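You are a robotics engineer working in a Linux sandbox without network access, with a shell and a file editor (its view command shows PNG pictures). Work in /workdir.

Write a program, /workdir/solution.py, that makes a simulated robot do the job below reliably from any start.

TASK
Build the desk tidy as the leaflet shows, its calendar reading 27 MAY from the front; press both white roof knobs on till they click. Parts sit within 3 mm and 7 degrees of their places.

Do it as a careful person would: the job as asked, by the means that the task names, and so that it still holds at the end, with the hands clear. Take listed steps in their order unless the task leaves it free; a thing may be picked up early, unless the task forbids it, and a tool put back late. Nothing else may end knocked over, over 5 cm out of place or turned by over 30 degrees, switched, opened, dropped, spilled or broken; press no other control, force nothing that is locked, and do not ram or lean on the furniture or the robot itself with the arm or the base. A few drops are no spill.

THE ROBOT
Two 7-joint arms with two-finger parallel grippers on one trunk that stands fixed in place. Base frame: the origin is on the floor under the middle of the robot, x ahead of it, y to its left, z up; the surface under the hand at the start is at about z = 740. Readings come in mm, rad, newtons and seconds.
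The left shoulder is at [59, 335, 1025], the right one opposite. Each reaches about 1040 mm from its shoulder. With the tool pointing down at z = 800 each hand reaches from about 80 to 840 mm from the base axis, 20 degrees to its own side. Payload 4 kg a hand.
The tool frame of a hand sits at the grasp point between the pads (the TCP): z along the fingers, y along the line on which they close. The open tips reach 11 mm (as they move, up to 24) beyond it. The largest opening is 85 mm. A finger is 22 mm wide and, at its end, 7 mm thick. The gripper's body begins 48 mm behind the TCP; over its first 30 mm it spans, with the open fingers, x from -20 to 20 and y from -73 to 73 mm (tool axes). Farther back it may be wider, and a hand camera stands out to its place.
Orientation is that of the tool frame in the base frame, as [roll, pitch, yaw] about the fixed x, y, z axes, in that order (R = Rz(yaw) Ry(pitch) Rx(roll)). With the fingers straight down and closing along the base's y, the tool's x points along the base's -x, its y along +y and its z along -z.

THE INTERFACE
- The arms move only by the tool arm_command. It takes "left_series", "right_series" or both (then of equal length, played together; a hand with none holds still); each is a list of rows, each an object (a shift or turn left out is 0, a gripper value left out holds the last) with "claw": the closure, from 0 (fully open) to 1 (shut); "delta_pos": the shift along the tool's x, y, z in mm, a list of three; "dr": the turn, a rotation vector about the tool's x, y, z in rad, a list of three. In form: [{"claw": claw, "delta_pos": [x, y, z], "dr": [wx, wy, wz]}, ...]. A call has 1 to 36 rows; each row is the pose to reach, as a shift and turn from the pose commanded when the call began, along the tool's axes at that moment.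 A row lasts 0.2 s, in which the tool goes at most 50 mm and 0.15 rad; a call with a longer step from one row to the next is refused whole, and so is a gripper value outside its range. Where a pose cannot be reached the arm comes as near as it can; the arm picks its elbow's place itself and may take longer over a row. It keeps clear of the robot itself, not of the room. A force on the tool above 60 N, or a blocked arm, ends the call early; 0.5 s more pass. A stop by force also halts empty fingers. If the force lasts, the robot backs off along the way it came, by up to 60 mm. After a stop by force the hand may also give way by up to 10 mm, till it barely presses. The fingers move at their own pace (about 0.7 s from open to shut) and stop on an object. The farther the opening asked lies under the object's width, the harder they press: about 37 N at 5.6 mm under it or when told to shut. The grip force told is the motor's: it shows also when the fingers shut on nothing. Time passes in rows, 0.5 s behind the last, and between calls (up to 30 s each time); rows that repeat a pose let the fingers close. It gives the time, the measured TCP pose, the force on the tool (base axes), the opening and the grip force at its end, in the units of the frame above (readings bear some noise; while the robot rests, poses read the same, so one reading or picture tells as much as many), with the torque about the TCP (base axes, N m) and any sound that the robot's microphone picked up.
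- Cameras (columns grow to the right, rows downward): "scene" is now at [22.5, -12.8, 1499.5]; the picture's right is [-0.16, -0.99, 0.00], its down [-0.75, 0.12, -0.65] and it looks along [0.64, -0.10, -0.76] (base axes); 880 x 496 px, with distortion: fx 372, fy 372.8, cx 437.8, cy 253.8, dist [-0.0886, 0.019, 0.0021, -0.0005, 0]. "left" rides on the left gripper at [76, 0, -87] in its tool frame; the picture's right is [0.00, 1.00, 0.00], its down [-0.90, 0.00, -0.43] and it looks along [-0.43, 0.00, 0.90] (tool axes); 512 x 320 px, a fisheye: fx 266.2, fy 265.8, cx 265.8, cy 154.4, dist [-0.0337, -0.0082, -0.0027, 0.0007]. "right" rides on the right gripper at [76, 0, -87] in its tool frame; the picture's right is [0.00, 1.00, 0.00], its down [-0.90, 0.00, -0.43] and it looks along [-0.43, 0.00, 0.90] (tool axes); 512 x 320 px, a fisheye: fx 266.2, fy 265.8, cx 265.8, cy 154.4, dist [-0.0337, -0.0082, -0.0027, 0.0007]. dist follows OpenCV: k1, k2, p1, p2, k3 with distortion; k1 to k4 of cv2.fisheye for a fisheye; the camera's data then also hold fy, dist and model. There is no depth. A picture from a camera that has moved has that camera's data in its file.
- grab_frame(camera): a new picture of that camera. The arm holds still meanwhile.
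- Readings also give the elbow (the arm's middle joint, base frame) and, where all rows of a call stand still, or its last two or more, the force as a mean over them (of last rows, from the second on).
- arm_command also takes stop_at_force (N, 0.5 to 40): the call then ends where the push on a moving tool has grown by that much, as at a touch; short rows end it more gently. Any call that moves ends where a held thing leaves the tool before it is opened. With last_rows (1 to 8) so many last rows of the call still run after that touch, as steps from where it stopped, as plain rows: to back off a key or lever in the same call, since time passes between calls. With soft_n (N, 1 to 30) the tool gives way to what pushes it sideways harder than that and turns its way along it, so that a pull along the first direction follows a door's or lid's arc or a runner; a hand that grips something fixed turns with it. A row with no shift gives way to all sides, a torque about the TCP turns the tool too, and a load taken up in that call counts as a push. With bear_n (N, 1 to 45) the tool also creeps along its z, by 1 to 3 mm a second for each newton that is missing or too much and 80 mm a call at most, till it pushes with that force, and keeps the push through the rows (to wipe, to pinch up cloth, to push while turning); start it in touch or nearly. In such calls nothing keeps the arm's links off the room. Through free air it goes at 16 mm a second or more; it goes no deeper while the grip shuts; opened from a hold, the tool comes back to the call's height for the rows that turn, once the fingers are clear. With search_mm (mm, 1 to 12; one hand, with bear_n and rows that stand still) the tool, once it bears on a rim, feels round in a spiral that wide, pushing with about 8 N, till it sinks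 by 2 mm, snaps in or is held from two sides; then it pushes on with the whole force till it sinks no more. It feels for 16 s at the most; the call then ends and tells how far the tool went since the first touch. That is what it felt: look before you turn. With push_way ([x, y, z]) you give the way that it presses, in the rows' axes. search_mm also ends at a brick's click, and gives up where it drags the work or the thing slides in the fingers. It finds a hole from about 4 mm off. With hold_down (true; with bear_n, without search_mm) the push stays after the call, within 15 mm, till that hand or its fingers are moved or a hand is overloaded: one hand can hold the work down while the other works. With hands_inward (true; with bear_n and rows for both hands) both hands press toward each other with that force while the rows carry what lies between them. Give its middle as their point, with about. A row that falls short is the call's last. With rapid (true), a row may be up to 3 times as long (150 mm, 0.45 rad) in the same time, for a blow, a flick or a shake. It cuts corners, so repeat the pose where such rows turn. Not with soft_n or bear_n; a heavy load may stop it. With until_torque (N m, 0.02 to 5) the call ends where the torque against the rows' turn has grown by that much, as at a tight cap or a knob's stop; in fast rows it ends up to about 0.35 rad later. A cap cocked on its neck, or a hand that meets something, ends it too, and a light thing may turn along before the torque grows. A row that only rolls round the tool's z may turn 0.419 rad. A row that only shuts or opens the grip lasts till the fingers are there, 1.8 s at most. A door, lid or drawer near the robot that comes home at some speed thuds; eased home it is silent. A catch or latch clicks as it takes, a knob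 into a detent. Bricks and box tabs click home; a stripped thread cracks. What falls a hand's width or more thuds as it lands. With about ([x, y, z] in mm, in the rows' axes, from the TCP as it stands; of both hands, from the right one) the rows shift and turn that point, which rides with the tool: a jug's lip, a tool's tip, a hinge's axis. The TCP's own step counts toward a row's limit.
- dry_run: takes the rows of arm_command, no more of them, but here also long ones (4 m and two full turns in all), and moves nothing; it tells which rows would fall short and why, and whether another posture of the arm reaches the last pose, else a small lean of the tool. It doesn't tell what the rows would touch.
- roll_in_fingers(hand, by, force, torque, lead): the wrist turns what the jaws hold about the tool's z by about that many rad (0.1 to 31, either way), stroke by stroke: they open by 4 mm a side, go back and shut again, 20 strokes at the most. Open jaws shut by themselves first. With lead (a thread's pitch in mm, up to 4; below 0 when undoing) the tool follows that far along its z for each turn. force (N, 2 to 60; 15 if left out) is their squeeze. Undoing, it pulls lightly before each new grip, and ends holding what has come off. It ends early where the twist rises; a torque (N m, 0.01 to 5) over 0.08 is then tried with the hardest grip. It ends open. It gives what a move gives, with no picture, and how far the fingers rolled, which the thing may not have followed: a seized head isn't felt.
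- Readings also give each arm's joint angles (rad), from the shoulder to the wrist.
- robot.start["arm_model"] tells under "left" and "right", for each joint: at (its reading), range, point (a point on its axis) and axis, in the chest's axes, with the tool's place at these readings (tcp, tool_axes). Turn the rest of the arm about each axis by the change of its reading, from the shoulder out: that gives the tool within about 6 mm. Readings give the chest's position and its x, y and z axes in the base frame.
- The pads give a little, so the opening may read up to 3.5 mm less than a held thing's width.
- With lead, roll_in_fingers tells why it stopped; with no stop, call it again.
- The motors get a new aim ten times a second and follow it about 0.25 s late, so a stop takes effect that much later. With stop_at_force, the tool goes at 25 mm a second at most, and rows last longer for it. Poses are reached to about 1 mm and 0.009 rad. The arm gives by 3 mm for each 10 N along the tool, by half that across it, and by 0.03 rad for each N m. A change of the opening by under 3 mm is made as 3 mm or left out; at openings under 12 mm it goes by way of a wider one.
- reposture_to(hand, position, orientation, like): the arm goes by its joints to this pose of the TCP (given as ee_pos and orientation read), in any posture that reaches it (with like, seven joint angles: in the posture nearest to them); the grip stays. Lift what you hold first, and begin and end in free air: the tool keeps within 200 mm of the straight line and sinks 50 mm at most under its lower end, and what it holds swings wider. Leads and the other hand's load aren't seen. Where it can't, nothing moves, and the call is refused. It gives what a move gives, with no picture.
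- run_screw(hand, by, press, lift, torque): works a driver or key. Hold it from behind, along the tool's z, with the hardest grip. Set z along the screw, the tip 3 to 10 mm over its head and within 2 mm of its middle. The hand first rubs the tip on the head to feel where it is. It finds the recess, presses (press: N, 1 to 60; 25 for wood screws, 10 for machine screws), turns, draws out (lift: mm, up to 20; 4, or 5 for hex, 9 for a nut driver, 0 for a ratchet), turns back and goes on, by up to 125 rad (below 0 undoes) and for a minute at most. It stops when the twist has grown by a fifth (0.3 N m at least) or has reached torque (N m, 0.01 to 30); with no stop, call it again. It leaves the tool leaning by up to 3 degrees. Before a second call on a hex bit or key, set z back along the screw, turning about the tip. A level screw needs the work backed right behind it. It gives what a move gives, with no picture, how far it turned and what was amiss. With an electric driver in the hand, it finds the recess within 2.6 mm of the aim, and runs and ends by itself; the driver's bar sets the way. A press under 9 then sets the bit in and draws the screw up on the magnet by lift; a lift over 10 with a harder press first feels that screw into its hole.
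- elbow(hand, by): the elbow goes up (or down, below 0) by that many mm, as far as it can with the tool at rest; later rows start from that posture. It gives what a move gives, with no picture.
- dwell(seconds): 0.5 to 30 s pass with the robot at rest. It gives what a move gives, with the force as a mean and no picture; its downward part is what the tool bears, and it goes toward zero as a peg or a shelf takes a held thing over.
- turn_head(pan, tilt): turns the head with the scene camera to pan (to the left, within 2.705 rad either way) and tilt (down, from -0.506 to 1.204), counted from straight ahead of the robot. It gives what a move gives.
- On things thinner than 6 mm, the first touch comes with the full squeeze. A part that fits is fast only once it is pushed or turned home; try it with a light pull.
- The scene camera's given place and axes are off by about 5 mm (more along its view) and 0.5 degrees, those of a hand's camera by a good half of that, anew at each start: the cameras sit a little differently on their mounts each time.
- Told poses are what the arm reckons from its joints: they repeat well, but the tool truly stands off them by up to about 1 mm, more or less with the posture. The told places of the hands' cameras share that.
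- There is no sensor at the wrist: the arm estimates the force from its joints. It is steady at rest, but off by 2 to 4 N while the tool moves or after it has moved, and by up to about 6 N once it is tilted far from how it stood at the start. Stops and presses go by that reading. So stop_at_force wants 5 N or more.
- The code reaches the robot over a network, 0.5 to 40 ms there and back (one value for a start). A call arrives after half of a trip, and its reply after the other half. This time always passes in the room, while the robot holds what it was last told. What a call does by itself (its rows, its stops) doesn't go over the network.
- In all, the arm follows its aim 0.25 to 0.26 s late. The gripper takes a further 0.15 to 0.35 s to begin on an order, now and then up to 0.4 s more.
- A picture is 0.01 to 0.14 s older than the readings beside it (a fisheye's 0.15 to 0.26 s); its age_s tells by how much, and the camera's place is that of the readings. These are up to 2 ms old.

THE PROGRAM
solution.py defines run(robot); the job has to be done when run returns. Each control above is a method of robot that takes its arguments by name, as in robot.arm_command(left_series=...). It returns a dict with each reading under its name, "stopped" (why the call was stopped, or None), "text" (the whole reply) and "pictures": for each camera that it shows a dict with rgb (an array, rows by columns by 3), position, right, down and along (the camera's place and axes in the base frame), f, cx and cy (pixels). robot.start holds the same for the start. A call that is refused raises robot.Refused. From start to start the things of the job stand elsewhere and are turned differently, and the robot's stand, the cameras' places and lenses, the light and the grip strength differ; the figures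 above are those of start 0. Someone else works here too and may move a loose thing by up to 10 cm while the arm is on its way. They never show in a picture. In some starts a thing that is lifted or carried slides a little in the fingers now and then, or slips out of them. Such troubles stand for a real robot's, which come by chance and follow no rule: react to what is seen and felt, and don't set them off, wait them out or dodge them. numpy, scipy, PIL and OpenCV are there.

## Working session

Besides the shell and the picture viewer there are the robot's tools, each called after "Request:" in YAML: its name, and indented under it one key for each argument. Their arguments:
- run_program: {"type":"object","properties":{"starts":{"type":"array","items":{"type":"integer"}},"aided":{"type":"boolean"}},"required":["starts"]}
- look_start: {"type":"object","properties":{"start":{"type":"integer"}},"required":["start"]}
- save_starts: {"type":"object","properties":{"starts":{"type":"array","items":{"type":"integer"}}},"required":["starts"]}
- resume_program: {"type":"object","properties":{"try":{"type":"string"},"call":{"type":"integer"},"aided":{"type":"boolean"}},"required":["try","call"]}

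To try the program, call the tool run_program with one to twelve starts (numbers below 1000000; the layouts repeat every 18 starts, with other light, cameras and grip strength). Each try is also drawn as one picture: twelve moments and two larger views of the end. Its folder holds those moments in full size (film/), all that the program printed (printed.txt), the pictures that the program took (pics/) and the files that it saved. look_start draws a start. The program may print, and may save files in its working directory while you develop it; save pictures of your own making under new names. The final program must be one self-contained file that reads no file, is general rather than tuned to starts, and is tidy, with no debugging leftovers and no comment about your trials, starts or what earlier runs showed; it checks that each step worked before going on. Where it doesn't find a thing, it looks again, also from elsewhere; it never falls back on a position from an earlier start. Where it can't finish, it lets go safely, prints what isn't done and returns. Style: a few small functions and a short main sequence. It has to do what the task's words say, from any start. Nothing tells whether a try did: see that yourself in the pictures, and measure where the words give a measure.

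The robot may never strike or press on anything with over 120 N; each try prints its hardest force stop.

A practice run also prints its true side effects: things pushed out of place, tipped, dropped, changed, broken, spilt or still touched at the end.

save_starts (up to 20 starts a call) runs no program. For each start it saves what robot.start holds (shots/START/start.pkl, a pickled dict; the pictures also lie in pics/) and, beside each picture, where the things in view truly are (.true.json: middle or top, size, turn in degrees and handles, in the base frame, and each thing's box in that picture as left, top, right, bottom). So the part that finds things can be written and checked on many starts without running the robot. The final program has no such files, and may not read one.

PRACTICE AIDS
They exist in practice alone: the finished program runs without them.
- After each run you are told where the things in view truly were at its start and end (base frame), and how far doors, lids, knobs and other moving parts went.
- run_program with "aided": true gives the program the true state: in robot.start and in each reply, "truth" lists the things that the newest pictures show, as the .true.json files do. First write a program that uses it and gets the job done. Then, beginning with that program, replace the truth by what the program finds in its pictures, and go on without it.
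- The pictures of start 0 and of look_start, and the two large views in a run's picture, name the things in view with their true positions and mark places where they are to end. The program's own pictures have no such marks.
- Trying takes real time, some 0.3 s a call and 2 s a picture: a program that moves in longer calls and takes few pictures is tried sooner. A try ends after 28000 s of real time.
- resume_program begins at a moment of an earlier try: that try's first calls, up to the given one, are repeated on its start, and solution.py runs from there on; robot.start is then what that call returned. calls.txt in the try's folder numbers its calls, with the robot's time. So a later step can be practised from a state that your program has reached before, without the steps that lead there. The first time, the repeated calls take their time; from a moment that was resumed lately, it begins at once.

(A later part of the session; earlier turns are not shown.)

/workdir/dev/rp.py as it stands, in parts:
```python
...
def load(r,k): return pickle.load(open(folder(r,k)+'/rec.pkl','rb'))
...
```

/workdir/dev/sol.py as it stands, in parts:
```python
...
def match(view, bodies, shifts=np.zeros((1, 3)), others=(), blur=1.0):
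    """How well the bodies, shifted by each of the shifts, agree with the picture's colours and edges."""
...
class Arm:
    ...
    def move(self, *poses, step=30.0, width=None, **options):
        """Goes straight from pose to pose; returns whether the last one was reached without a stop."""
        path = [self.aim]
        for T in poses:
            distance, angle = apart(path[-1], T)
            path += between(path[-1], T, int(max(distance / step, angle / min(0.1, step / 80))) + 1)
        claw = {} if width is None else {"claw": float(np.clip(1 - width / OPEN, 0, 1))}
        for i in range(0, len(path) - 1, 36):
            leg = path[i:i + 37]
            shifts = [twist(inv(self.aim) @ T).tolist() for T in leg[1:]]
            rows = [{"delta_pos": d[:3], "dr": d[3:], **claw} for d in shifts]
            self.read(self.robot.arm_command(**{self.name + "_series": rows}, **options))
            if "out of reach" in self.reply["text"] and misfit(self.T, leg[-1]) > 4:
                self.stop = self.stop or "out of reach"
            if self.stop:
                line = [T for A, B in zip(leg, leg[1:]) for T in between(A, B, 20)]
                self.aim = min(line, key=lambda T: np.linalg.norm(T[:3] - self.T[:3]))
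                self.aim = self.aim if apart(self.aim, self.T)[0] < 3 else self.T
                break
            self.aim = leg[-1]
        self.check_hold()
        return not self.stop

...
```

```bash
cd /workdir/dev && cat src/70_job.py; cat tail.py; cat x4.py
```

```text
# ---------------------------------------------------------------- handling

def hand_room(desk, T, gap):
    """How far the hand has to rise from T to be free of everything, open or shut."""
    return max(desk.headroom(gripper(width), T, gap=gap) for width in (0, 40, OPEN))


def take_hold(arm, start, T, opening, width):
    """Comes in from start to round a part and shuts the fingers; tells whether they hold something that wide."""
    arm.move(start, start, width=opening)
    if arm.move(T, step=5, stop_at_force=10):
        arm.grip(0)
        NOTE("grip", width, arm.width)
        if max(width - 4, 1) < arm.width < width + 2:
            return True
    NOTE("missed", arm.stop, arm.T[2, 3] - T[2, 3])
    arm.grip(opening)
    arm.move(start)
    return False


def attach(arm, part, grip, T):
    """Notes that a part is in the hand, which was sent to T for this grip; the pads have squared it up."""
    miss = twist(inv(arm.T) @ T) * [1, 0, 1, 0, 1, 0]
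    part.parent, part.local = arm, pose(miss[:3], miss[3:]) @ inv(grip.T)
    arm.held, arm.span = part, grip.width


def swing_round(desk, part):
    """Turns the roof on its rails between the open fingers, so that a hand that leans far out can grip it."""
    options, level = [], pose([*part.middle[:2], part.middle[2] - 3], Z * heading(part.T))
    for arm, way, grip in itertools.product(desk.arms, (DEG, -DEG), grips(1.7 * Z, Y, OPEN, (25, 35, 45))):
        tools = np.array([turned(level, a * way) @ grip.T for a in range(32, 81, 8)])
        options.append((sweep_cost(desk, arm, tools, OPEN, part) + 5 * grip.cost, arm, way, tools))
    cost, arm, way, tools = min(options, key=lambda o: o[0])
    if cost < np.inf:
        NOTE("swing", arm.name, cost, way / DEG, np.degrees(np.arccos(-tools[0][2, 2])))
        desk.travel(arm, raised(tools[0], 45), OPEN)
        if arm.move(tools[0], step=5, stop_at_force=10) and arm.move(*tools, step=5, stop_at_force=12):
            part.T = turned(part.T, 38 * way)
        NOTE("swung", arm.stop, arm.force)
        arm.move(raised(arm.aim, 45))
    return cost < np.inf


def draw_out(desk, part):
    """Moves a part to where it has more room and is nearer: pushed from behind, or else drawn under a finger tip."""
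    part.tried["touch"] += 1
    for on_top, shift in itertools.product((False, True) if part.tried["touch"] % 3 else (True, False), slides(desk, part)[:12]):
        for arm, T in touches(desk, part, -Z if on_top else unit(shift), shift):
            NOTE("draw", part.name, arm.name, on_top, shift, np.degrees(np.arccos(-T[2, 2])))
            desk.travel(arm, arm.lifted(T, T[2, 3] + hand_room(desk, T, 10)), 0)
            if arm.move(T, step=5, stop_at_force=10):
                arm.drag(shift) if on_top else arm.move(pose(shift) @ T, step=5, stop_at_force=12)
                part.T = pose((arm.T - T)[:3, 3] * [1, 1, 0]) @ part.T
            NOTE("drawn", (arm.T - T)[:3, 3], arm.force, arm.stop)
            return arm.move(raised(arm.aim, hand_room(desk, arm.aim, 10)), step=10)


def pick_up(desk, part, views):
    """Looks once more at a part that was found in the views, grips it and lifts it; gives the planned step."""
    step = plan(desk, part)
    if not step:
        if not (part.shape is ROOF and swing_round(desk, part)):
            draw_out(desk, part)
        raise Mishap("there is no way to grip it as it lies")
    arm, T, before = step.arm, step.take @ step.grip.T, part.T
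    desk.travel(arm, arm.lifted(T, T[2, 3] + hand_room(desk, T, 15)), OPEN)
    seen = settle(desk, [desk.look(arm), *views], part, [part.T])
    if misfit(part.T, before) > 12 or not (seen or part.racked):
        raise Mishap("it is not as it was")
    T, rise = part.T @ inv(before) @ T, desk.lift(part)
    if not take_hold(arm, arm.lifted(T, max(arm.aim[2, 3], T[2, 3])), T, step.opening, step.grip.width):
        raise Mishap("the fingers missed it")
    attach(arm, part, step.grip, T)
    arm.move(raised(T, 12), step=6) and arm.move(raised(T, rise), step=20)
    return step


def measure_held(desk, arm, views):
    """Fits the held part's pose in the fingers, which leave it free only along their pads."""
    part, pads = arm.held, aimed(15 * Z, Y, Z)
    views = [view.seen_from(view.hands[desk.arms.index(arm)].T @ pads) for view in views]
    T = inv(pads) @ part.local
    if part.shape is KNOB:
        slid, leeway = [pose(Y * by) @ T for by in (3, -3)], [0.15, 2, 0.3, 0, 0, 0]
    else:
        starts = [spin(Z, a * DEG) @ T for a in range(-24, 25, 4)]
        slid, leeway = [search(views[0], [Body(part.shape)], starts, 14)[0][1]], [2, 2, 0.3, 0.004, 0.004, 0.04]
    tries = [(T, STILL, 0.1), (T, leeway, 0.05), *((U, leeway, 0) for U in slid)]
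    results = [refine(views, part.shape, U, np.eye(4), free) for U, free, _ in tries]
    best = results[np.argmax([result.edges + trust for result, (_, _, trust) in zip(results, tries)])]
    NOTE("held", np.round([r.edges for r in results], 2), best.hue, twist(best.T @ inv(T)) / [1, 1, 1, DEG, DEG, DEG])
    part.local = pads @ best.T


def post_watcher(desk, arm, lowest):
    """Brings the other hand to where it sees the held part from the side, out of the way down to a tool pose."""
    part, watcher = Body(arm.held.shape, arm.held.T), desk.other(arm)
    hands = [Body(gripper(OPEN), T) for T in between(raised(arm.T, 100), lowest, 5)]
    for T in itertools.islice(desk.viewpoints(watcher, part, min(170 + part.shape.size.max() / 1.5, 235), keep_off=hands), 4):
        try:
            return desk.travel(watcher, T, OPEN)
        except Mishap as why:
            NOTE("watcher", why)
    desk.park(watcher)


def side_views(desk, arm):
    """The other hand's view of the tidy, if it is watching, brought into line with what this hand has measured."""
    watcher, tidy = desk.other(arm), desk.tidy()
    if watcher.aim is watcher.rest:
        return []
    view = desk.look(watcher)
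    view.camera = copy.copy(watcher.camera)
    fit([view], tidy, {view.camera: [1.5] * 3 + [0.004] * 3}, desk.things(*tidy))
    return [view]


def hand_over(desk, part, step):
    """Passes the held part to the other hand; gives that hand's step."""
    giver, (taker, grip, opening) = step.arm, step.then[:3]
    desk.travel(giver, step.leave @ inv(part.local))
    post_watcher(desk, giver, giver.aim)
    views = [desk.look(taker), desk.look(giver)]
    measure_held(desk, giver, views)
    desk.travel(taker, part.T @ grip.T @ pose(-Z * BACK_OFF), OPEN)
    measure_held(desk, giver, [desk.look(taker), desk.look(giver)])
    T = part.T @ grip.T
    if not take_hold(taker, T @ pose(-Z * BACK_OFF), T, opening, grip.width):
        raise Mishap("the other hand missed it")
    giver.release()
    attach(taker, part, grip, T)
    giver.grip(min(step.grip.width + 16, OPEN))
    giver.move(giver.aim @ pose(-Z * BACK_OFF), step=15)
    return step.then


def let_go(desk, arm, width):
    """Opens the fingers and takes the hand up and away."""
    arm.move(arm.T)
    arm.release()
    arm.grip(min(width, OPEN))
    arm.move(raised(arm.aim, hand_room(desk, arm.aim, 12)), step=15)


def lay_down(desk, arm, place):
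    """Lays the held part on the table."""
    part = arm.held
    desk.travel(arm, raised(place @ inv(part.local), desk.headroom(part.shape, place) + 20))
    measure_held(desk, arm, [desk.look(arm)])
    T = place @ inv(part.local)
    arm.move(raised(T, 10), step=5, stop_at_force=10) and arm.feel(raised(T, -0.5), force=7)
    let_go(desk, arm, arm.span + 16)
    part.T = raised(place, TABLE_TOP - put(place, part.shape.frame)[:, 2].min())


def put_away(desk, arm):
    """Lays a held part that cannot be set in on a free spot, as flat as the grip allows."""
    part, options = arm.held, []
    arm.move(raised(arm.aim, desk.headroom(part.shape, part.T)), step=5, stop_at_force=20)
    middle = part.local @ pose(part.shape.middle)
    for at, *angles in itertools.product(free_spots(desk, part), range(0, 360, 45), range(125, 181, 11), range(0, 360, 45)):
        T = pose(turn=Rotation.from_euler("ZYZ", angles, True).as_matrix())
        T = pose(at - (T @ middle)[:3, 3]) @ T
        rise = TABLE_TOP + 1 - min(put(body.T, body.shape.hull)[:, 2].min() for body in arm.bodies(T))
        options.append((rise / 3 + arm.strain(raised(T, rise)) + arm.strain(raised(T, rise + 80)), raised(T, rise)))
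    lay_down(desk, arm, min(options, key=lambda o: o[0])[1] @ part.local)


FEELERS = [(0, 0)] * 2 + [(r * np.cos(a), r * np.sin(a)) for r, n in ((0.8, 4), (1.4, 6)) for a in np.arange(n) * 2 * np.pi / n]


def lower(desk, arm, part, aside):
    """Leads the held part down its way, shifted a little to the side, till it is there or touches."""
    goal, end = desk.goal(part) @ pose([*aside, 0]), part.way[-1]
    height = (inv(goal) @ part.T)[2, 3] + 2.5
    way = [W for W in part.way if W[2, 3] < height] or [end]
    over = pose([*way[0][:2, 3], height], way[0][:3, :3])
    arm.move(raised(arm.aim, 2.5), goal @ over @ inv(part.local), step=5)
    arm.feel(*(goal @ W @ inv(part.local) for W in [*way, raised(end, 0 if end[2, 3] else -2)]))
    NOTE("lower", tuple(aside), height_over(desk, part), arm.force, arm.stop)


def height_over(desk, part):
    """How far a part is above the end of its way."""
    return (inv(desk.goal(part)) @ part.T)[2, 3] - part.way[-1][2, 3]


def is_down(desk, part):
    return height_over(desk, part) < (4.5 if part.shape is KNOB else 3.2)


def measure_both(desk, arm, views):
    """Measures the tidy and the held part, with a new picture from each hand."""
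    views.append(desk.look(arm))
    measure_tidy(desk, views[-3:])
    measure_held(desk, arm, side_views(desk, arm) + views[-1:])


def line_up(desk, arm, part):
    """Brings the held part to just over its place; gives the views taken on the way."""
    def over(height):
        return raised(desk.goal(part) @ part.way[0] @ inv(part.local), height)

    mouth = desk.headroom(part.shape, desk.goal(part) @ part.way[0], gap=3.5)
    desk.travel(arm, over(mouth + 32))
    views = desk.stereo(arm)
    check_tidy(desk, views)
    arm.move(over(mouth + 32), over(mouth + 14), step=15)
    if part.shape is not KNOB:
        post_watcher(desk, arm, over(0))
    for _ in range(3):
        measure_both(desk, arm, views)
        if misfit(arm.T, over(mouth + 14)) < 4:
            break
        arm.move(over(mouth + 14), step=5)
    return views


def set_in(desk, arm, part):
    """Sets the held part in its place. Where it meets a rim, it is measured again and tried a little to the side."""
    views = line_up(desk, arm, part)
    for aside in FEELERS:
        lower(desk, arm, part, aside)
        if not is_down(desk, part):
            measure_both(desk, arm, views)
        if is_down(desk, part):
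            break
    else:
        arm.move(raised(arm.aim, desk.headroom(part.shape, part.T)), step=5, stop_at_force=20)
        raise Mishap("it does not go in")
    if part.shape is KNOB:
        arm.press(34)
        NOTE("pressed", (inv(desk.goal(part)) @ part.T)[:3, 3], arm.force, arm.stop)
    let_go(desk, arm, let_go_width(arm.span))
    part.T = desk.goal(part) @ pose(part.way[-1][:3, 3] * [1, 1, 0])


def poke_from(desk, frame, at):
    """Brings a hand, shut and upright, over a point in a frame; gives the arm and the pose with the tips there."""
    options = [(arm, frame @ aimed(at + Z * tip_reach(0), -Z, way * Y)) for arm in desk.arms for way in (1, -1)]
    costs = [arm.strain(T) + arm.strain(raised(T, 90)) + arm.detour(T) + 3 * (arm.aim is arm.rest) for arm, T in options]
    if min(costs) == np.inf:
        raise Mishap("it is out of reach")
    arm, T = options[np.argmin(costs)]
    desk.travel(arm, raised(T, hand_room(desk, T, 10)), 0)
    return arm, T


def push_home(desk, part):
    """Pushes a part to the back with the shut fingers."""
    goal = desk.goal(part)
    short = min(put(inv(goal) @ part.T, part.shape.corners)[:, 1].min() - part.shape.lo[1], 0) - 6
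    tips = [0, part.shape.lo[1] - (14.5 if part.shape is DRAWER else 6.7) + short, part.shape.lo[2] + part.push]
    arm, start = poke_from(desk, goal, tips)
    above, end = arm.aim, pose((0.6 - short) * goal[:3, 1]) @ start
    arm.move(start, step=5, stop_at_force=10) and arm.feel(end, force=8)
    NOTE("push", (inv(end) @ arm.T)[:3, 3], arm.stop)
    part.T = pose(goal[:3, 1] * min((arm.T - end)[:3, 3] @ goal[:3, 1] + 1, 0)) @ goal
    arm.move(pose(-5 * goal[:3, 1]) @ arm.aim, above, step=15)


def press_home(desk, part, clicks):
    """Presses a knob with the shut fingers, unless it has clicked already; tells whether it is home."""
    if desk.clicks == clicks:
        arm, T = poke_from(desk, desk.goal(part), KNOB.radius * Z)
        above = arm.aim
        arm.move(raised(T, 5), step=5, stop_at_force=10)
        arm.press(40)
        NOTE("poked", (inv(T) @ arm.T)[:3, 3], arm.force, arm.stop)
        arm.move(above, step=15)
    if desk.clicks == clicks:
        return examine(desk, part)
    part.T = desk.base.T @ part.place
    return sits_well(desk, part)


RAILS = 6


def strokes(desk, part, hole):
    """Ways to roll a knob onto its foot between the finger tips' inner edges, each (cost, arm, start, end)."""
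    height = np.sqrt(KNOB.radius ** 2 - RAILS ** 2 / 4)
    centre = np.r_[part.middle[:2], desk.floor(part.middle) + KNOB.radius]
    for arm, heading, flip in itertools.product(desk.arms, range(0, 360, 10), (1, -1)):
        ahead, aside = spin(Z, heading * DEG)[:3, :2].T
        angle = np.pi - np.arctan2(hole @ ahead, hole[2]) - 0.2
        start = aimed(centre + Z * (height + tip_reach(RAILS) - 3) - ahead * min(height * angle / 2, 10), -Z, flip * aside)
        end = pose(ahead * (KNOB.radius + height) * angle) @ start
        cost = arm.strain(np.array([start, end, raised(start, 60)])).sum() + arm.detour(start) / 3 + 3 * angle
        if abs(hole @ aside) < 0.15 and cost < np.inf:
            rolled = [Body(KNOB, pose(centre + ahead * way + Z)) for way in (15, 30)]
            hands = [Body(gripper(RAILS), T) for T in between(start, end, 4) + [start]]
            if (desk.room(hands, part) > 3 and desk.room(rolled, part, desk.mat) > 4.5
                    and desk.floor(rolled[-1].middle) == desk.floor(centre)):
                yield cost, arm, start, end


def on_its_foot(desk, part, views):
    """Tells whether a knob stands with its hole down. If not, it is rolled over, or taken up for want of room."""
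    hole = hole_in([*views, *views_of(desk, part, 150, 3 * bool(part.tried))], part.middle)
    if hole[2] < -0.8:
        return True
    stroke = min(strokes(desk, part, hole), key=lambda stroke: stroke[0], default=None)
    if stroke and part.middle[2] < desk.floor(part.middle) + 12:
        _, arm, start, end = stroke
        desk.travel(arm, raised(start, hand_room(desk, start, 10)), RAILS)
        arm.move(start, step=3, stop_at_force=15) and arm.move(end, end, step=3, stop_at_force=15)
        NOTE("rolled", arm.force, arm.stop, arm.width)
        part.T = pose(0.53 * (end - start)[:3, 3]) @ part.T
        arm.move(raised(arm.aim, hand_room(desk, arm.aim, 10)), step=5)
    else:
        pick_up(desk, part, views)
    return False


def offset(desk, part):
    """How a part is shifted and turned from its place."""
    place = desk.base.T @ part.place
    part.T = min((part.T @ S for S in part.same), key=lambda T: apart(T, place)[1])
    return twist(inv(place) @ part.T) * ([1, 1, 1.5, 0, 0, 0] if part.shape is KNOB else 1)


def sits_well(desk, part):
    """Whether a part, as last measured, is in its place; if so it counts as set from now on."""
    off = offset(desk, part)
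    if np.linalg.norm(off[:3]) > 2.6 or np.linalg.norm(off[3:]) > 5 * DEG:
        return False
    off *= [1, 1, 0, 0, 0, 1] if part.on or part.shape.size[:2].min() > 12 else 0
    part.parent, part.seat = desk.base, part.place @ pose(off[:3], off[3:])
    part.local = part.seat
    return True


def stands_out(desk, part):
    """Whether a part only wants pushing home: a knob down its peg, another part to the back."""
    x, y, z, *turn = offset(desk, part)
    if part.shape is KNOB:
        return np.hypot(x, y) < 4 and abs(z) < 8
    return part.push and -45 < y < -1.5 and np.all(np.abs([x, z, *turn]) < [4, 2.5, 0.08, 0.08, 0.3])


def examine(desk, part):
    """Measures the tidy, and in it a part that was just let go; tells whether that was seen sitting well."""
    arm = min(desk.arms, key=lambda arm: np.linalg.norm((arm.T[:3, 3] - part.middle)[:2]))
    above = arm.lifted(arm.aim, arm.aim[2, 3] + hand_room(desk, arm.aim, 25))
    arm.move(above, above, width=OPEN)
    views = desk.stereo(arm) if desk.other(arm).aim is desk.other(arm).rest else [desk.look(arm)]
    before = desk.base.T
    measure_tidy(desk, views)
    views += side_views(desk, arm)
    part.T = desk.base.T @ inv(before) @ part.T
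    leeway = [1.5, 1.5, 1.5, *[1e-4 if part.shape is KNOB else 0.02] * 3]
    edges = share(fit(views, [part], {part: leeway}, desk.things(part)))
    if part.prints:
        read_prints(desk, views, part)
    NOTE("SITS", part.name, edges, offset(desk, part) / [1, 1, 1, DEG, DEG, DEG])
    return edges > 0.45 and sits_well(desk, part)


def deliver(desk, part, step):
    """Does with the held part what the step says; tells whether it has been set in."""
    if step.then:
        step = hand_over(desk, part, step)
    if not step.final:
        return lay_down(desk, step.arm, step.leave)
    part.local = part.local @ inv(step.leave) @ desk.goal(part)
    for last in (False, False, True):
        try:
            set_in(desk, step.arm, part)
            return True
        except Mishap as why:
            if last or not step.arm.held:
                raise
            print(f"{part.name}: {why}; trying again")


def attempt(desk, part):
    """Has one go at a part from wherever it is; tells whether it then sits in its place."""
    for arm in desk.arms:
        if arm.held:
            put_away(desk, arm)
    views, clicks = find(desk, part), desk.clicks
    if part.shape is not KNOB and sits_well(desk, part):
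        return True
    if part.shape is KNOB and not on_its_foot(desk, part, views):
        return False
    if not stands_out(desk, part) and not deliver(desk, part, pick_up(desk, part, views)):
        return False
    if part.shape is KNOB:
        return press_home(desk, part, clicks)
    if part.push and (stands_out(desk, part) or part.way[-1][1, 3] < -2):
        push_home(desk, part)
    return examine(desk, part)


def persist(desk, name, action, goes):
    """Repeats an action till it tells of success."""
    for _ in range(goes):
        try:
            if action():
                return True
        except Mishap as why:
            NOTE("MISHAP", why)
            print(f"{name}: {why}")
    return False


def install(desk, part):
    if not persist(desk, part.name, lambda: attempt(desk, part), 12):
        raise Trouble(f"the {part.name} would not go in its place")


def bring_round(desk):
    """Slides the tidy by its back wall toward where it faces the robot; tells whether that is all there is to do."""
    wall, route, options = desk.parts["back wall"], np.array(drag_route(desk)), []
    for arm, grip in itertools.product(desk.arms, wall.holds) if len(route) > 5 else ():
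        tools = route @ wall.place @ grip.T
        smooth = np.abs(np.diff(arm.posture(tools), axis=0)).max(1) < 0.7
        tools = tools[:np.argmin(np.r_[smooth, False]) + 1]
        cost = arm.strain(tools).mean() + arm.strain(raised(tools[[0, -1]], 50)).sum() + grip.cost
        if cost < np.inf and desk.room([Body(gripper(22), T) for T in tools[::3]], *desk.tidy()) > 3:
            options.append((cost + 3 * (arm.aim is arm.rest) - 2 * len(tools), arm, grip, tools))
    if not options:
        return True
    cost, arm, grip, tools = min(options, key=lambda o: o[0])
    NOTE("dragging", arm.name, len(tools), len(route), cost)
    desk.travel(arm, raised(tools[0], 40))
    if take_hold(arm, arm.aim, tools[0], 26, grip.width):
        arm.move(*tools, step=10)
        desk.base.T = route[np.argmin([misfit(T, arm.T) for T in tools])]
        arm.grip(26)
        arm.move(raised(arm.aim, 40))
    above = raised(arm.aim, hand_room(desk, arm.aim, 25))
    arm.move(above, above, width=OPEN)
    check_tidy(desk, desk.stereo(arm))


def build(desk):
    for part in desk.parts.values():
        if not part.placed:
            install(desk, part)
            if part.shape is BACK_WALL:
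                persist(desk, "base", lambda: bring_round(desk), 5)


def withdraw(desk):
    """Lays down whatever is still held, and takes both hands out of the way."""
    for arm in sorted(desk.arms, key=lambda arm: arm.held is not None):
        try:
            if arm.held:
                put_away(desk, arm)
            desk.park(arm)
        except (Trouble, desk.robot.Refused) as why:
            print("Not withdrawn:", why)


def run(robot):
    desk = Desk(robot)
    try:
        survey(desk)
        rough = desk.base.middle
        for arm in desk.arms:
            calibrate(desk, arm)
        correct_survey(desk, (desk.base.middle - rough) * [1, 1, 0])
        build(desk)
    except (Trouble, robot.Refused) as why:
        print("Stopped:", why)
        print("Not done:", ", ".join(part.name for part in desk.parts.values() if not part.placed))
    withdraw(desk)


import pickle, time, traceback
np.set_printoptions(precision=2, suppress=True, linewidth=220)
_L = {}


def _fmt(w):
    return "%.2f" % w if isinstance(w, (float, np.floating)) else "(%s)" % ",".join(map(_fmt, w)) if isinstance(w, tuple) else str(w)


def NOTE(*words):
    print("%d@%.0f" % (len(_L["rec"]), _L.get("t", 0)), *map(_fmt, words), file=_L["f"], flush=True)


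class _Rec:
    def __init__(self, robot):
        self.r, self.start, self.Refused = robot, robot.start, robot.Refused

    def __getattr__(self, name):
        def call(**kw):
            try:
                out = getattr(self.r, name)(**kw)
            except self.Refused as e:
                _L["rec"].append((name, kw, str(e)))
                NOTE("REFUSED", name, e)
                raise
            _L["t"] = out.get("time_s", _L.get("t", 0))
            if _L["t"] > CAP:
                raise TimeoutError("dev cap")
            keep = dict(out)
            keep["pictures"] = {k: dict(p, rgb=cv2.imencode(".png", p["rgb"])[1].tobytes()) for k, p in out.get("pictures", {}).items()}
            _L["rec"].append((name, kw, keep))
            extra = [k for k in out if "sound" in k or "heard" in k]
            if extra:
                NOTE("SOUND", [out[k] for k in extra])
            if out.get("stopped") and "stop_at_force" not in kw:
                NOTE("STOPPED", name, out["stopped"])
            return out
        return call


_run, _install = run, install


def install(desk, part):
    NOTE("=====", part.name)
    _L["states"][part.name] = len(_L["rec"]), _state(desk)
    _install(desk, part)
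    if part.name == STOP_AFTER:
        raise Trouble("dev stop")


CAP = 2600
STOP_AFTER = None
RESUME = None
_NAMES = "table leaflet mat rack stand base".split()


def _state(desk):
    return copy.deepcopy(dict(
        bodies={n: getattr(desk, n).local for n in _NAMES},
        parts={n: (None if p.local is None else p.T, p.seat, p.home, None) for n, p in desk.parts.items()},
        cams=[(c.local, c.grey, c.bright) for c in [desk.head, *(a.camera for a in desk.arms)]],
        arms=[(None if a.aim is a.rest else a.aim, a.mount) for a in desk.arms]))


def _restore(robot, state, start):
    now, robot.start = robot.dwell(seconds=0.5), start
    desk = Desk(robot)
    for n, T in state["bodies"].items():
        getattr(desk, n).local = T
    for n, (T, placed, home, origin) in state["parts"].items():
        p = desk.parts[n]
        placed = p.place if placed is True else None if placed is False else placed
        p.seat, p.home, p.parent = placed, home, None if placed is None else desk.base
        if T is not None:
            p.T = T
    for c, s in zip([desk.head, *(a.camera for a in desk.arms)], state["cams"]):
        c.local, c.grey, c.bright = s
    for a, (aim, mount) in zip(desk.arms, state["arms"]):
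        a.read(now)
        a.aim, a.mount = a.rest if aim is None else aim, mount
    return desk


def experiment(desk):
    build(desk)


def run(robot):
    _L.update(f=open("log.txt", "w"), rec=[], states={})
    t0 = time.time()
    try:
        if RESUME:
            try:
                experiment(_restore(_Rec(robot), *RESUME))
            except Trouble as why:
                NOTE("TROUBLE", why)
        else:
            _run(_Rec(robot))
    except Exception:
        NOTE("CRASH", traceback.format_exc())
        print(traceback.format_exc()[-300:])
    finally:
        NOTE("END real", time.time() - t0)
        pickle.dump((robot.start, _L["rec"]), open("rec.pkl", "wb"))
        pickle.dump((_L["states"], RESUME), open("states.pkl", "wb"))


CAP = 3000
_DROP = {}
_pick_up, _jump, _build = pick_up, Arm.jump, build


def _slip(arm):
    NOTE("INJECT", arm.held.name, arm.held.middle)
    span, part = arm.span, arm.held
    arm.held = None
    arm.grip(min(span + 8, 85))
    arm.move(arm.aim, arm.aim)
    arm.held = part
    arm.grip(0)
    arm.check_hold()


def pick_up(desk, part, views):
    step = _pick_up(desk, part, views)
    how = _DROP.get(part.name)
    if how is not None and how < 0:
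        del _DROP[part.name]
        _slip(step.arm)
    return step


def _jump_drop(arm, T, q=None, splits=3):
    how = _DROP.get(arm.held.name) if arm.held else None
    if how is not None and q is None and np.linalg.norm((T - arm.T)[:2, 3]) > 60:
        del _DROP[arm.held.name]
        part_way = arm.q + how * (arm.posture(T) - arm.q)
        _jump(arm, arm.chain(part_way)[2], part_way)
        _slip(arm)
    return _jump(arm, T, q, splits)


Arm.jump = _jump_drop


def build(desk):
    random = np.random.default_rng(int(abs(desk.robot.start["left_ee_pos"][0] * desk.robot.start["right_ee_pos"][1] * 100)))
    for name in random.choice(list(desk.parts), 2, replace=False):
        _DROP[name] = -1 if random.random() < 0.4 else random.uniform(0.1, 0.6)
    NOTE("DROPS", _DROP)
    _build(desk)
```

```bash
cd /workdir/dev && cat rp.py lg.sh; ls /workdir /workdir/*/ | head -80; cat t28.py
```

```text
# replay of a recorded run: rp(run, start, upto) -> module, locals of the innermost frames
import sys, pickle, importlib.util, glob, cv2, numpy as np, io, types, os
sys.path.insert(0,'/workdir/dev')
np.set_printoptions(precision=2,suppress=True,linewidth=200)
class Refused(Exception): pass
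class Stop(BaseException): pass
def folder(r,k): return f'/workdir/runs/{r:03d}_start{k}'
def load(r,k): return pickle.load(open(folder(r,k)+'/rec.pkl','rb'))
def dec(rep):
    if isinstance(rep,str): return rep
    rep=dict(rep); rep['pictures']={n:dict(p,rgb=cv2.imdecode(np.frombuffer(p['rgb'],np.uint8),1)) for n,p in rep.get('pictures',{}).items()}; return rep
class Replay:
    Refused=Refused
    def __init__(s,r,k,upto):
        s.start,s.rec=load(r,k); s.i=0; s.upto=upto
    def __getattr__(s,name):
        def call(**kw):
            if s.i>=s.upto or s.i>=len(s.rec):
                f=sys._getframe(1); s.frames={}
                while f: s.frames.setdefault(f.f_code.co_name,dict(f.f_locals)); f=f.f_back
                s.next=(name,kw); raise Stop
            n,k0,rep=s.rec[s.i]; s.i+=1
            assert n==name,(s.i,n,name)
            if isinstance(rep,str): raise Refused(rep)
            return dec(rep)
        return call
def rp(r,k,upto=1e9,own=True,verbose=False):
    spec=importlib.util.spec_from_file_location('runsol',folder(r,k)+'/solution.py' if own else '/workdir/solution.py'); m=importlib.util.module_from_spec(spec); sys.modules['runsol']=m; spec.loader.exec_module(m)
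    R=Replay(r,k,upto)
    m.NOTE=lambda *w: print(R.i,*map(m._fmt,w)) if verbose else None
    try: m._run(R)
    except Stop: pass
    return m,R
def module(path,name='runsol'):
    spec=importlib.util.spec_from_file_location(name,path); m=importlib.util.module_from_spec(spec); sys.modules[name]=m; spec.loader.exec_module(m); return m
def at(r,k,name,upto=1e9,own=True,verbose=False):
    """the desk as it was when that part's turn came"""
    m=module(folder(r,k)+'/solution.py' if own else '/workdir/solution.py'); R=Replay(r,k,upto)
    states,old=pickle.load(open(folder(r,k)+'/states.pkl','rb')); n,state=states[name]
    last=[c[2] for c in R.rec[:n] if not isinstance(c[2],str) and 'left_ee_pos' in c[2]][-1]
    fake=types.SimpleNamespace(dwell=lambda seconds:last)
    d=m._restore(fake,state,old[1] if old else R.start); d.robot=R; R.i=n
    for a in d.arms: a.robot=R
    m.NOTE=lambda *w: print(R.i,*map(m._fmt,w)) if verbose else None
    return m,R,d
def go(m,d,name):
    try: m._install(d,d.parts[name])
    except Stop: pass
    except m.Trouble as e: print('Trouble',e)
def pic(r,k,i,rec={}):
    if (r,k) not in rec: rec[r,k]=load(r,k)[1]
    return list(dec(rec[r,k][i][2])['pictures'].values())[0]
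def calls(r,k,a,b,thing='zzz'):
    for i,(n,kw,rep) in list(enumerate(load(r,k)[1]))[a:b]:
        if isinstance(rep,str): print(i,n,'REFUSED',rep,kw); continue
        h=kw.get('hand') or kw.get('camera') or ([x[:-7] for x in kw if x.endswith('_series')] or [''])[0]
        s=''
        if h in('left','right') and h+'_ee_pos' in rep: s='%s %s w%.1f F%s'%(np.array(rep[h+'_ee_pos']),np.degrees(rep[h+'_orientation']).round(1),rep[h+'_grip_width'],np.array(rep[h+'_contact_force']))
        print(i,n,h,len(kw.get(h+'_series',[])) or '',s,(rep.get('stopped') or '')[:14],*[(t['centre'],t['yaw'],t.get('tilt')) for t in rep.get('truth',[]) if thing in t['name']],rep.get('time_s',''))
if __name__=='__main__':
    calls(*map(int,sys.argv[1:5]),*sys.argv[5:])
#!/bin/bash
# lg.sh run start from [to-pattern]
sed -n "/===== $3/,/${4:-END real}/p" /workdir/runs/$(printf %03d $1)_start$2/log.txt | grep -v "${X:- tidy \| shares \| side }" | sed 's/stopped in row \([0-9]*\).*/STOP\1/; s/stopped.*: the held.*/LEFT/; s/  */ /g' | cut -c1-140
/workdir:
dev
pics
runs
shots
solution.py
start0

/workdir/dev/:
a1.py
build.sh
collect.py
cs.py
cs2.py
cs3.py
ds.py
ed.py
es.py
faces.pkl
hole.py
hues.py
hv.py
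kb.py
kd.py
kv.py
kz.py
lg.sh
lib0.py
log.txt
mklay.py
mock.py
pv.py
resume.py
rp.py
slides.py
sol.py
src
src_014
src_020
src_027
stats.py
sv.py
t1.py
t10.py
t11.py
t12.py
t13.py
t14.py
t15.py
t2.py
t20.py
t21.py
t22.py
t23.py
t24.py
t25.py
t26.py
t27.py
t28.py
t29.py
t3.py
t30.py
t31.py
t32.py
t33.py
t34.py
t35.py
t36.py
t4.py
t5.py
t6.py
t7.py
t8.py
t9.py
tail.py
tv.py
util.py
x1.py
x2.py
x3.py
from sv import *
import pv,glob,re,os
KNOBS={0:[(543,-436),(929,-332)],1:[(492,-516),(607,-450)],2:[(704,-537),(869,-403)],3:[(444,-147),(444,12)],4:[(515,-400),(804,-108)],5:[(539,-390),(701,-420)],6:[(575,-305),(764,-125)],7:[(531,-361),(781,-357)],8:[(805,-74),(863,-317)],9:[(444,-266),(333,-173)],10:[(664,-380),(420,-124)],11:[(596,-188),(517,-129)],12:[(1042,-431),(939,-386)],13:[(755,-122),(936,-258)],14:[(550,-345),(753,-362)],15:[(492,-377),(670,-397)],16:[(604,-212),(690,-422)],17:[(636,-342),(655,-236)]}
def parked():
    seen={}
    for r in sorted(glob.glob('/workdir/runs/0*')):
        n,k=map(int,re.findall(r'(\d+)_start(\d+)',r)[0]); fs=sorted(glob.glob(r+'/pics/*_scene.png'))
        if n>=7 and len(fs)>1: seen[k]=fs[1]
    for k in sorted(seen):
        T=[]
        for j in range(k%18,260,18):
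            if os.path.exists(f'/workdir/shots/{j}'):
                t=json.load(open(f'/workdir/shots/{j}/pics/000_scene.true.json'))['things']; have={x['name'] for x in T}; T+=[x for x in t if x['name'] not in have]
        yield k,R(k%18).start,pv.picture(seen[k]),T
def report(k,d,T,loose=True):
    out=[]; ew=tr(T,'end wall')
    for n,m in NAMES.items():
        b=d.base if m=='base' else d.parts[m]; t=tr(T,n)
        if t and (loose or m in('base','back wall')):
            e=999 if b.local is None else np.linalg.norm(b.middle[:2]-t[0]['centre'][:2])
            if e>24: out.append('%s %.0f'%(m.upper() if m in('base','back wall') else m,e))
    for xy in KNOBS[k%18]*loose:
        e=min(999 if d.parts[n].local is None else np.linalg.norm(d.parts[n].T[:2,3]-xy) for n in('left knob','right knob'))
        if e>26: out.append('knob%s'%(xy,))
    e=np.linalg.norm((d.parts['left end wall'].middle-ew[0]['centre'])[:2]) if d.rack.local is not None and ew else 999
    if e>24: out.append('RACK %.0f'%e)
    if out: print(k,k%18,*out,[None if d.parts[n].local is None else d.parts[n].T[:2,3].astype(int).tolist() for n in('left knob','right knob')],sep=' | ',flush=True)
if __name__=='__main__':
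  os.makedirs('/tmp/fu',exist_ok=True)
  for i,(k,s,p,T) in enumerate(parked()):
    if i%2!=int(sys.argv[1]): continue
    d,v=view_of(s,p,True)
    if len(sys.argv)>2:
        st=pickle.load(open(f'/tmp/fu/{k}.pkl','rb')); d=pv.restored(0,k%18,st); v.camera=d.head; ok=True
    else:
        ok=find_furniture(d,v); pickle.dump(pv.state(d),open(f'/tmp/fu/{k}.pkl','wb'))
    if ok: find_loose(d,v)
    report(k,d,T); pickle.dump(pv.state(d),open(f"/tmp/fu/all{k}.pkl","wb"))
```

```bash
cd /workdir/dev && cat > t37.py <<'E'
# force change over the first 12 mm of each lift
from rp import *
import re
out={}
for f in sorted(glob.glob('/workdir/runs/02[3-7]_start*')):
    r,k=map(int,re.findall(r'(\d+)_start(\d+)',f)[0])
    try: rec=load(r,k)[1]
    except Exception as e: continue
    part=None
    for line in open(f+'/log.txt'):
        if '=====' in line: part=line.split('===== ')[1].strip()
        m=re.match(r'(\d+)@\d+ grip (\S+) (\S+)',line)
        if m:
            i=int(m[1])
            if i+1>=len(rec): continue
            (n0,kw0,a),(n1,kw1,b),(n2,kw2,c)=rec[i-1],rec[i],rec[i+1]
            if n1!='arm_command' or isinstance(b,str) or isinstance(c,str): continue
            h=[x[:-7] for x in kw1 if x.endswith('_series')][0]
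            dz=b[h+'_ee_pos'][2]-a[h+'_ee_pos'][2]
            if not 5<dz<14: continue
            pre=rec[i-2][2]
            out.setdefault(part.replace('left ','').replace('right ',''),[]).append((b[h+'_contact_force'][2]-a[h+'_contact_force'][2],b[h+'_contact_force'][2],c[h+'_contact_force'][2],float(m[3])-float(m[2]),r,k,i))
for p,v in out.items():
    v=np.array(v); print(p,len(v),'Fz after 12:',np.percentile(v[:,1],[0,5,50,100]),'after rise',np.percentile(v[:,2],[0,5,50,100]),'dw',np.percentile(v[:,3],[0,50,95,100]), v[v[:,1].argmin()][4:])
E
python3 t37.py; ./lg.sh 27 307 "left end wall" | head -0; grep -n "=====\|MISHAP\|INJECT" /workdir/runs/027_start307/log.txt | head -30
```

```text
wall 4 Fz after 12: [-0.3  -0.21  0.35  1.  ] after rise [-1.2  -1.16 -0.85 -0.1 ] dw [-0.1 -0.1 -0.1 -0.1] [ 25.   5. 142.]
back wall 16 Fz after 12: [-2.3  -2.23 -1.3   3.7 ] after rise [-3.8  -3.42 -1.5   1.8 ] dw [-0.1   0.    0.15  0.3 ] [ 27. 309.  47.]
tall wall 28 Fz after 12: [-3.2  -2.77 -1.3   2.1 ] after rise [-3.2  -3.03 -0.8   2.2 ] dw [-0.2  0.   0.1  0.1] [ 27. 306. 108.]
end wall 29 Fz after 12: [-5.3  -3.08 -0.8   1.2 ] after rise [-3.1  -2.84 -0.5   2.9 ] dw [-0.1  0.   0.1  0.1] [ 27. 314. 221.]
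front panel 25 Fz after 12: [-5.9  -3.66 -0.9   1.3 ] after rise [-5.5  -4.04 -1.1   1.5 ] dw [-0.1  0.   0.1  0.1] [ 27. 307. 388.]
divider 23 Fz after 12: [-3.8 -2.4 -0.7  2.1] after rise [-3.3  -2.56 -0.8   1.4 ] dw [-0.1   0.    0.46  0.5 ] [ 27. 306. 606.]
drawer 13 Fz after 12: [-1.9  -1.72 -0.9   2.2 ] after rise [-2.2  -1.84 -0.3   1.9 ] dw [-0.3  0.2  0.3  0.3] [ 27. 313. 429.]
shelf 13 Fz after 12: [-2.7  -2.46 -0.8   3.4 ] after rise [-2.   -1.88 -0.6   2.4 ] dw [0.  0.1 0.2 0.2] [ 27. 311. 473.]
green bar 10 Fz after 12: [-2.3  -1.89 -0.7   2.1 ] after rise [-2.1  -1.83 -0.15  2.7 ] dw [-0.2   0.    0.05  0.1 ] [ 27. 313. 529.]
blue bar 12 Fz after 12: [-4.1  -2.89 -1.25  2.5 ] after rise [-4.1  -2.94 -1.15  3.7 ] dw [-0.2   0.    0.04  0.1 ] [ 27. 313. 579.]
white bar 11 Fz after 12: [-2.7 -2.5 -1.1  1.3] after rise [-2.8  -2.75 -1.1   1.2 ] dw [0.   0.   0.25 0.4 ] [ 27. 313. 630.]
pink cube 12 Fz after 12: [-3.9  -3.29 -1.4   0.5 ] after rise [-3.7  -3.04 -1.05  0.9 ] dw [-0.1  0.   0.1  0.1] [ 27. 313. 816.]
cream cube 14 Fz after 12: [-5.   -4.74 -1.4  -0.4 ] after rise [-3.8 -3.6 -0.9  0.1] dw [-0.1   0.    0.21  0.4 ] [ 27. 313. 878.]
roof 10 Fz after 12: [-3.4  -2.9  -1.75  0.4 ] after rise [-3.3  -2.71 -1.1  -0.1 ] dw [0.  0.  0.1 0.1] [ 27. 313. 952.]
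knob 24 Fz after 12: [-3.   -2.94 -1.15  2.3 ] after rise [-2.7  -2.67 -1.3   1.2 ] dw [-0.4  0.1  0.1  0.1] [  27.  313. 1010.]
flower 8 Fz after 12: [-3.2  -2.96 -1.05  1.7 ] after rise [-4.2  -3.54 -1.4   1.2 ] dw [-0.1   0.    0.06  0.1 ] [  27.  306. 1130.]
8:35@103 ===== back wall
24:85@182 ===== left tall wall
29:99@202 MISHAP it slipped out of the fingers
52:172@338 ===== right tall wall
63:210@390 ===== left end wall
76:253@449 ===== right end wall
87:293@506 ===== left front panel
93:308@530 MISHAP it slipped out of the fingers
113:375@642 ===== right front panel
129:431@730 ===== left divider
```

```bash
cd /workdir/dev && cat ed.py; ./lg.sh 27 316 "blue bar" | head -30; echo ......; ./lg.sh 27 316 "green bar" "===== blue" | head -40; echo ....; ./lg.sh 27 322 "shelf" | head -50
```

```text
def P(f): return f if f[0]=='/' else '/workdir/dev/'+('src/' if f[0].isdigit() else '')+f
def sub(f,a,b,n=1):
    s=open(P(f)).read()
    if a not in s: return print('NOT FOUND',f,a[:70])
    open(P(f),'w').write(s.replace(a,b,n))
def between(f,a,b,new):
    s=open(P(f)).read()
    if a not in s or (b and b not in s[s.index(a):]): return print('NOT FOUND',f,a[:70])
    i=s.index(a); j=s.index(b,i) if b else len(s); open(P(f),'w').write(s[:i]+new+s[j:])
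578@928 ===== blue bar
586@936 settle blue bar 0.87 0.82 0.90 [552.78 -35.79 746.01] [0. 0. 1.]
586@936 plan blue bar right slack 0.00 w 12 final True tilts [0. 0.]
589@940 settle blue bar 0.90 0.83 0.91 [552.79 -36.19 746.01] [-0. -0. 1.]
592@944 grip 12 12.00
610@968 held [0.58 0.92 0.93] 0.75 [ 0.07 -1.26 0.11 -0.02 -0.07 0.5 ]
612@977 lower (0,0) 0.37 [ 0.6 -1.6 6.9] None
622@995 push [0.47 0.42 0.14] None
629@1001 SITS blue bar 0.83 [-1.86 -0.89 2. 1.69 0.32 -0.68]
635@1006 settle blue bar 0.95 0.94 0.45 [336.39 18.11 793.55] [-0.01 0.07 1. ]
635@1006 draw blue bar right True [-90. 0. 0.] 9.91
641@1027 drawn [-90.65 0.29 -39.74] [0.2 0.4 3.5] None
642@1029 MISHAP there is no way to grip it as it lies
649@1035 settle blue bar 0.18 0.15 0.00 [271.51 -1.33 791.99] [0. 0.07 1. ]
649@1035 blobs (0.33,371,-5) (0.28,236,45) (0.28,365,-35)
652@1039 locate 2.38
655@1046 locate 0.87
658@1062 locate 0.94
658@1062 settle blue bar 0.75 0.56 0.51 [337.6 18.92 795.21] [-0.05 0.22 0.98]
658@1062 draw blue bar right True [-84.57 30.78 0. ] 11.63
663@1096 drawn [-84.79 30.65 -38.4 ] [-1.9 0.1 2.7] None
664@1097 MISHAP there is no way to grip it as it lies
671@1110 settle blue bar 0.64 0.64 0.69 [229.85 35.54 789.74] [ 0.03 -0.5 0.86]
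671@1110 plan blue bar left slack 0.00 w 12 final True tilts [33. 15.]
674@1116 settle blue bar 0.44 0.28 0.45 [229.14 35.57 789.52] [ 0.01 -0.61 0.8 ]
674@1116 MISHAP it is not as it was
680@1121 settle blue bar 0.20 0.14 0.19 [205.27 16.28 794.06] [ 0.02 -0.5 0.86]
680@1121 blobs (0.76,200,30) (0.10,557,0) (0.10,356,195)
683@1124 locate 1.04
686@1130 locate 0.08
......
531@858 ===== green bar
539@871 settle green bar 0.86 0.84 0.35 [ 366.98 -191.92 745.98] [ 0. -0. 1.]
539@871 plan green bar right slack 0.00 w 12 final True tilts [15. 15.]
542@876 settle green bar 0.83 0.79 0.40 [ 366.91 -191.97 745.98] [-0. -0. 1.]
545@881 grip 12 12.00
561@900 held [0.54 0.82 0.82] 0.71 [ 0.23 -0.84 -0.12 0.02 -0.02 0.48]
563@908 lower (0,0) 0.28 [-0.4 -1.2 8.4] None
571@923 push [ 0.51 -0.09 0.2 ] None
578@928 SITS green bar 0.94 [-0.69 -1.36 0.61 1.64 -0.03 -0.57]
578@928 ===== blue bar
....
609@1088 ===== shelf
617@1096 settle shelf 0.92 0.90 0.95 [ 477.65 -205.3 760.08] [-0. -0. 1.]
617@1096 plan shelf right slack 0.00 w 5.90 final True tilts [0. 0.]
620@1100 settle shelf 0.88 0.75 0.95 [ 478.23 -205.2 760.37] [-0. -0. 1.]
623@1105 grip 5.90 6.10
627@1112 SOUND ['thud']
627@1112 STOPPED reposture_to LEFT
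627@1112 MISHAP it slipped out of the fingers
631@1117 blobs (1.19,489,-152) (0.31,384,-2) (0.12,597,-224)
634@1119 locate 2.53
637@1126 locate 2.32
640@1138 locate 2.32
640@1138 settle shelf 0.84 0.82 0.86 [ 483.75 -148.06 759.2 ] [-0. -0. 1.]
640@1138 plan shelf right slack -30.00 w 5.90 final True tilts [0. 0.]
643@1156 settle shelf 0.77 0.61 0.89 [ 483.76 -148.53 759.36] [-0. 0. 1.]
646@1165 grip 5.90 6.10
663@1190 held [0.28 0.51 0.62] 0.92 [-3.88 -0.23 -0.87 -0.03 -0.38 -0.67]
668@1194 held [0.62 0.61 0.61] 0.91 [ 0. -0. -0. 0. -0. -0.]
670@1198 lower (0,0) 72.26 [-1.1 0.7 0.4] STOP13
674@1201 held [0.34 0.65 0.64] 0.91 [ 1.52 -0.47 -0.19 -0.12 -0.16 -2.41]
676@1204 lower (0,0) 71.09 [-0.5 1. 0.2] STOP6
680@1206 held [0.39 0.67 0.68] 0.91 [-0.57 -0.51 0.1 -0.07 -0.08 -5.55]
682@1210 lower (0.80,0.00) 71.65 [-1.1 0.2 0.2] STOP5
686@1212 held [0.49 0.68 0.67] 0.90 [-0.18 -1.79 0.02 0.06 -0.12 -5.39]
688@1216 lower (0.00,0.80) 69.71 [-0.6 0.8 0.2] STOP7
692@1218 held [0.32 0.66 0.67] 0.86 [-1.24 -0.18 0.13 0.06 -0. -8.01]
694@1223 lower (-0.80,0.00) 45.15 [-1.1 1.5 2.1] STOP15
698@1226 held [0.23 0.38 0.46] 0.86 [ -1.79 -1.89 -0.12 0.1 0.01 -26.04]
700@1231 lower (-0.00,-0.80) 42.55 [-2. 1.8 -0.6] STOP9
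704@1233 held [0.29 0.41 0.54] 0.88 [ -3.01 -2.98 -0.01 0.1 0.03 -29.07]
705@1235 STOPPED arm_command STOP6
706@1236 lower (1.40,0.00) 49.72 [-1.4 2.9 1. ] STOP3
710@1239 held [0.39 0.53 0.71] 0.88 [ -1.12 3.3 -0.1 0.07 0.02 -13.37]
711@1240 STOPPED arm_command STOP3
712@1241 lower (0.70,1.21) 60.79 [-1.9 0.5 1.3] STOP3
716@1244 held [0.68 0.75 0.75] 0.86 [-0.14 -1.31 0.02 0.09 -0.04 0.52]
717@1245 STOPPED arm_command STOP3
718@1246 lower (-0.70,1.21) 68.44 [-1.6 2.2 0.2] STOP3
722@1249 held [0.59 0.64 0.61] 0.81 [-0.37 -0.82 -0.04 0.06 -0.01 0.84]
723@1250 STOPPED arm_command STOP3
724@1251 lower (-1.40,0.00) 74.40 [-2.3 1. 1.6] STOP3
728@1254 held [0.36 0.63 0.63] 0.77 [-2.01 2.15 0.08 0.12 0.03 -0.13]
729@1255 STOPPED arm_command STOP3
730@1256 lower (-0.70,-1.21) 78.58 [-2.2 0.8 0.4] STOP4
734@1259 held [0.46 0.63 0.64] 0.81 [ 0.68 -2.72 0.06 0.03 -0.01 -0.94]
735@1260 STOPPED arm_command STOP3
736@1262 lower (0.70,-1.21) 85.57 [-2.6 2.8 0. ] STOP4
740@1264 held [0.52 0.67 0.66] 0.75 [ 0.27 1.68 -0.07 0.03 -0.06 1.03]
744@1273 MISHAP the right arm has no free way
745@1274 travel right 3 2.62 6.16
```

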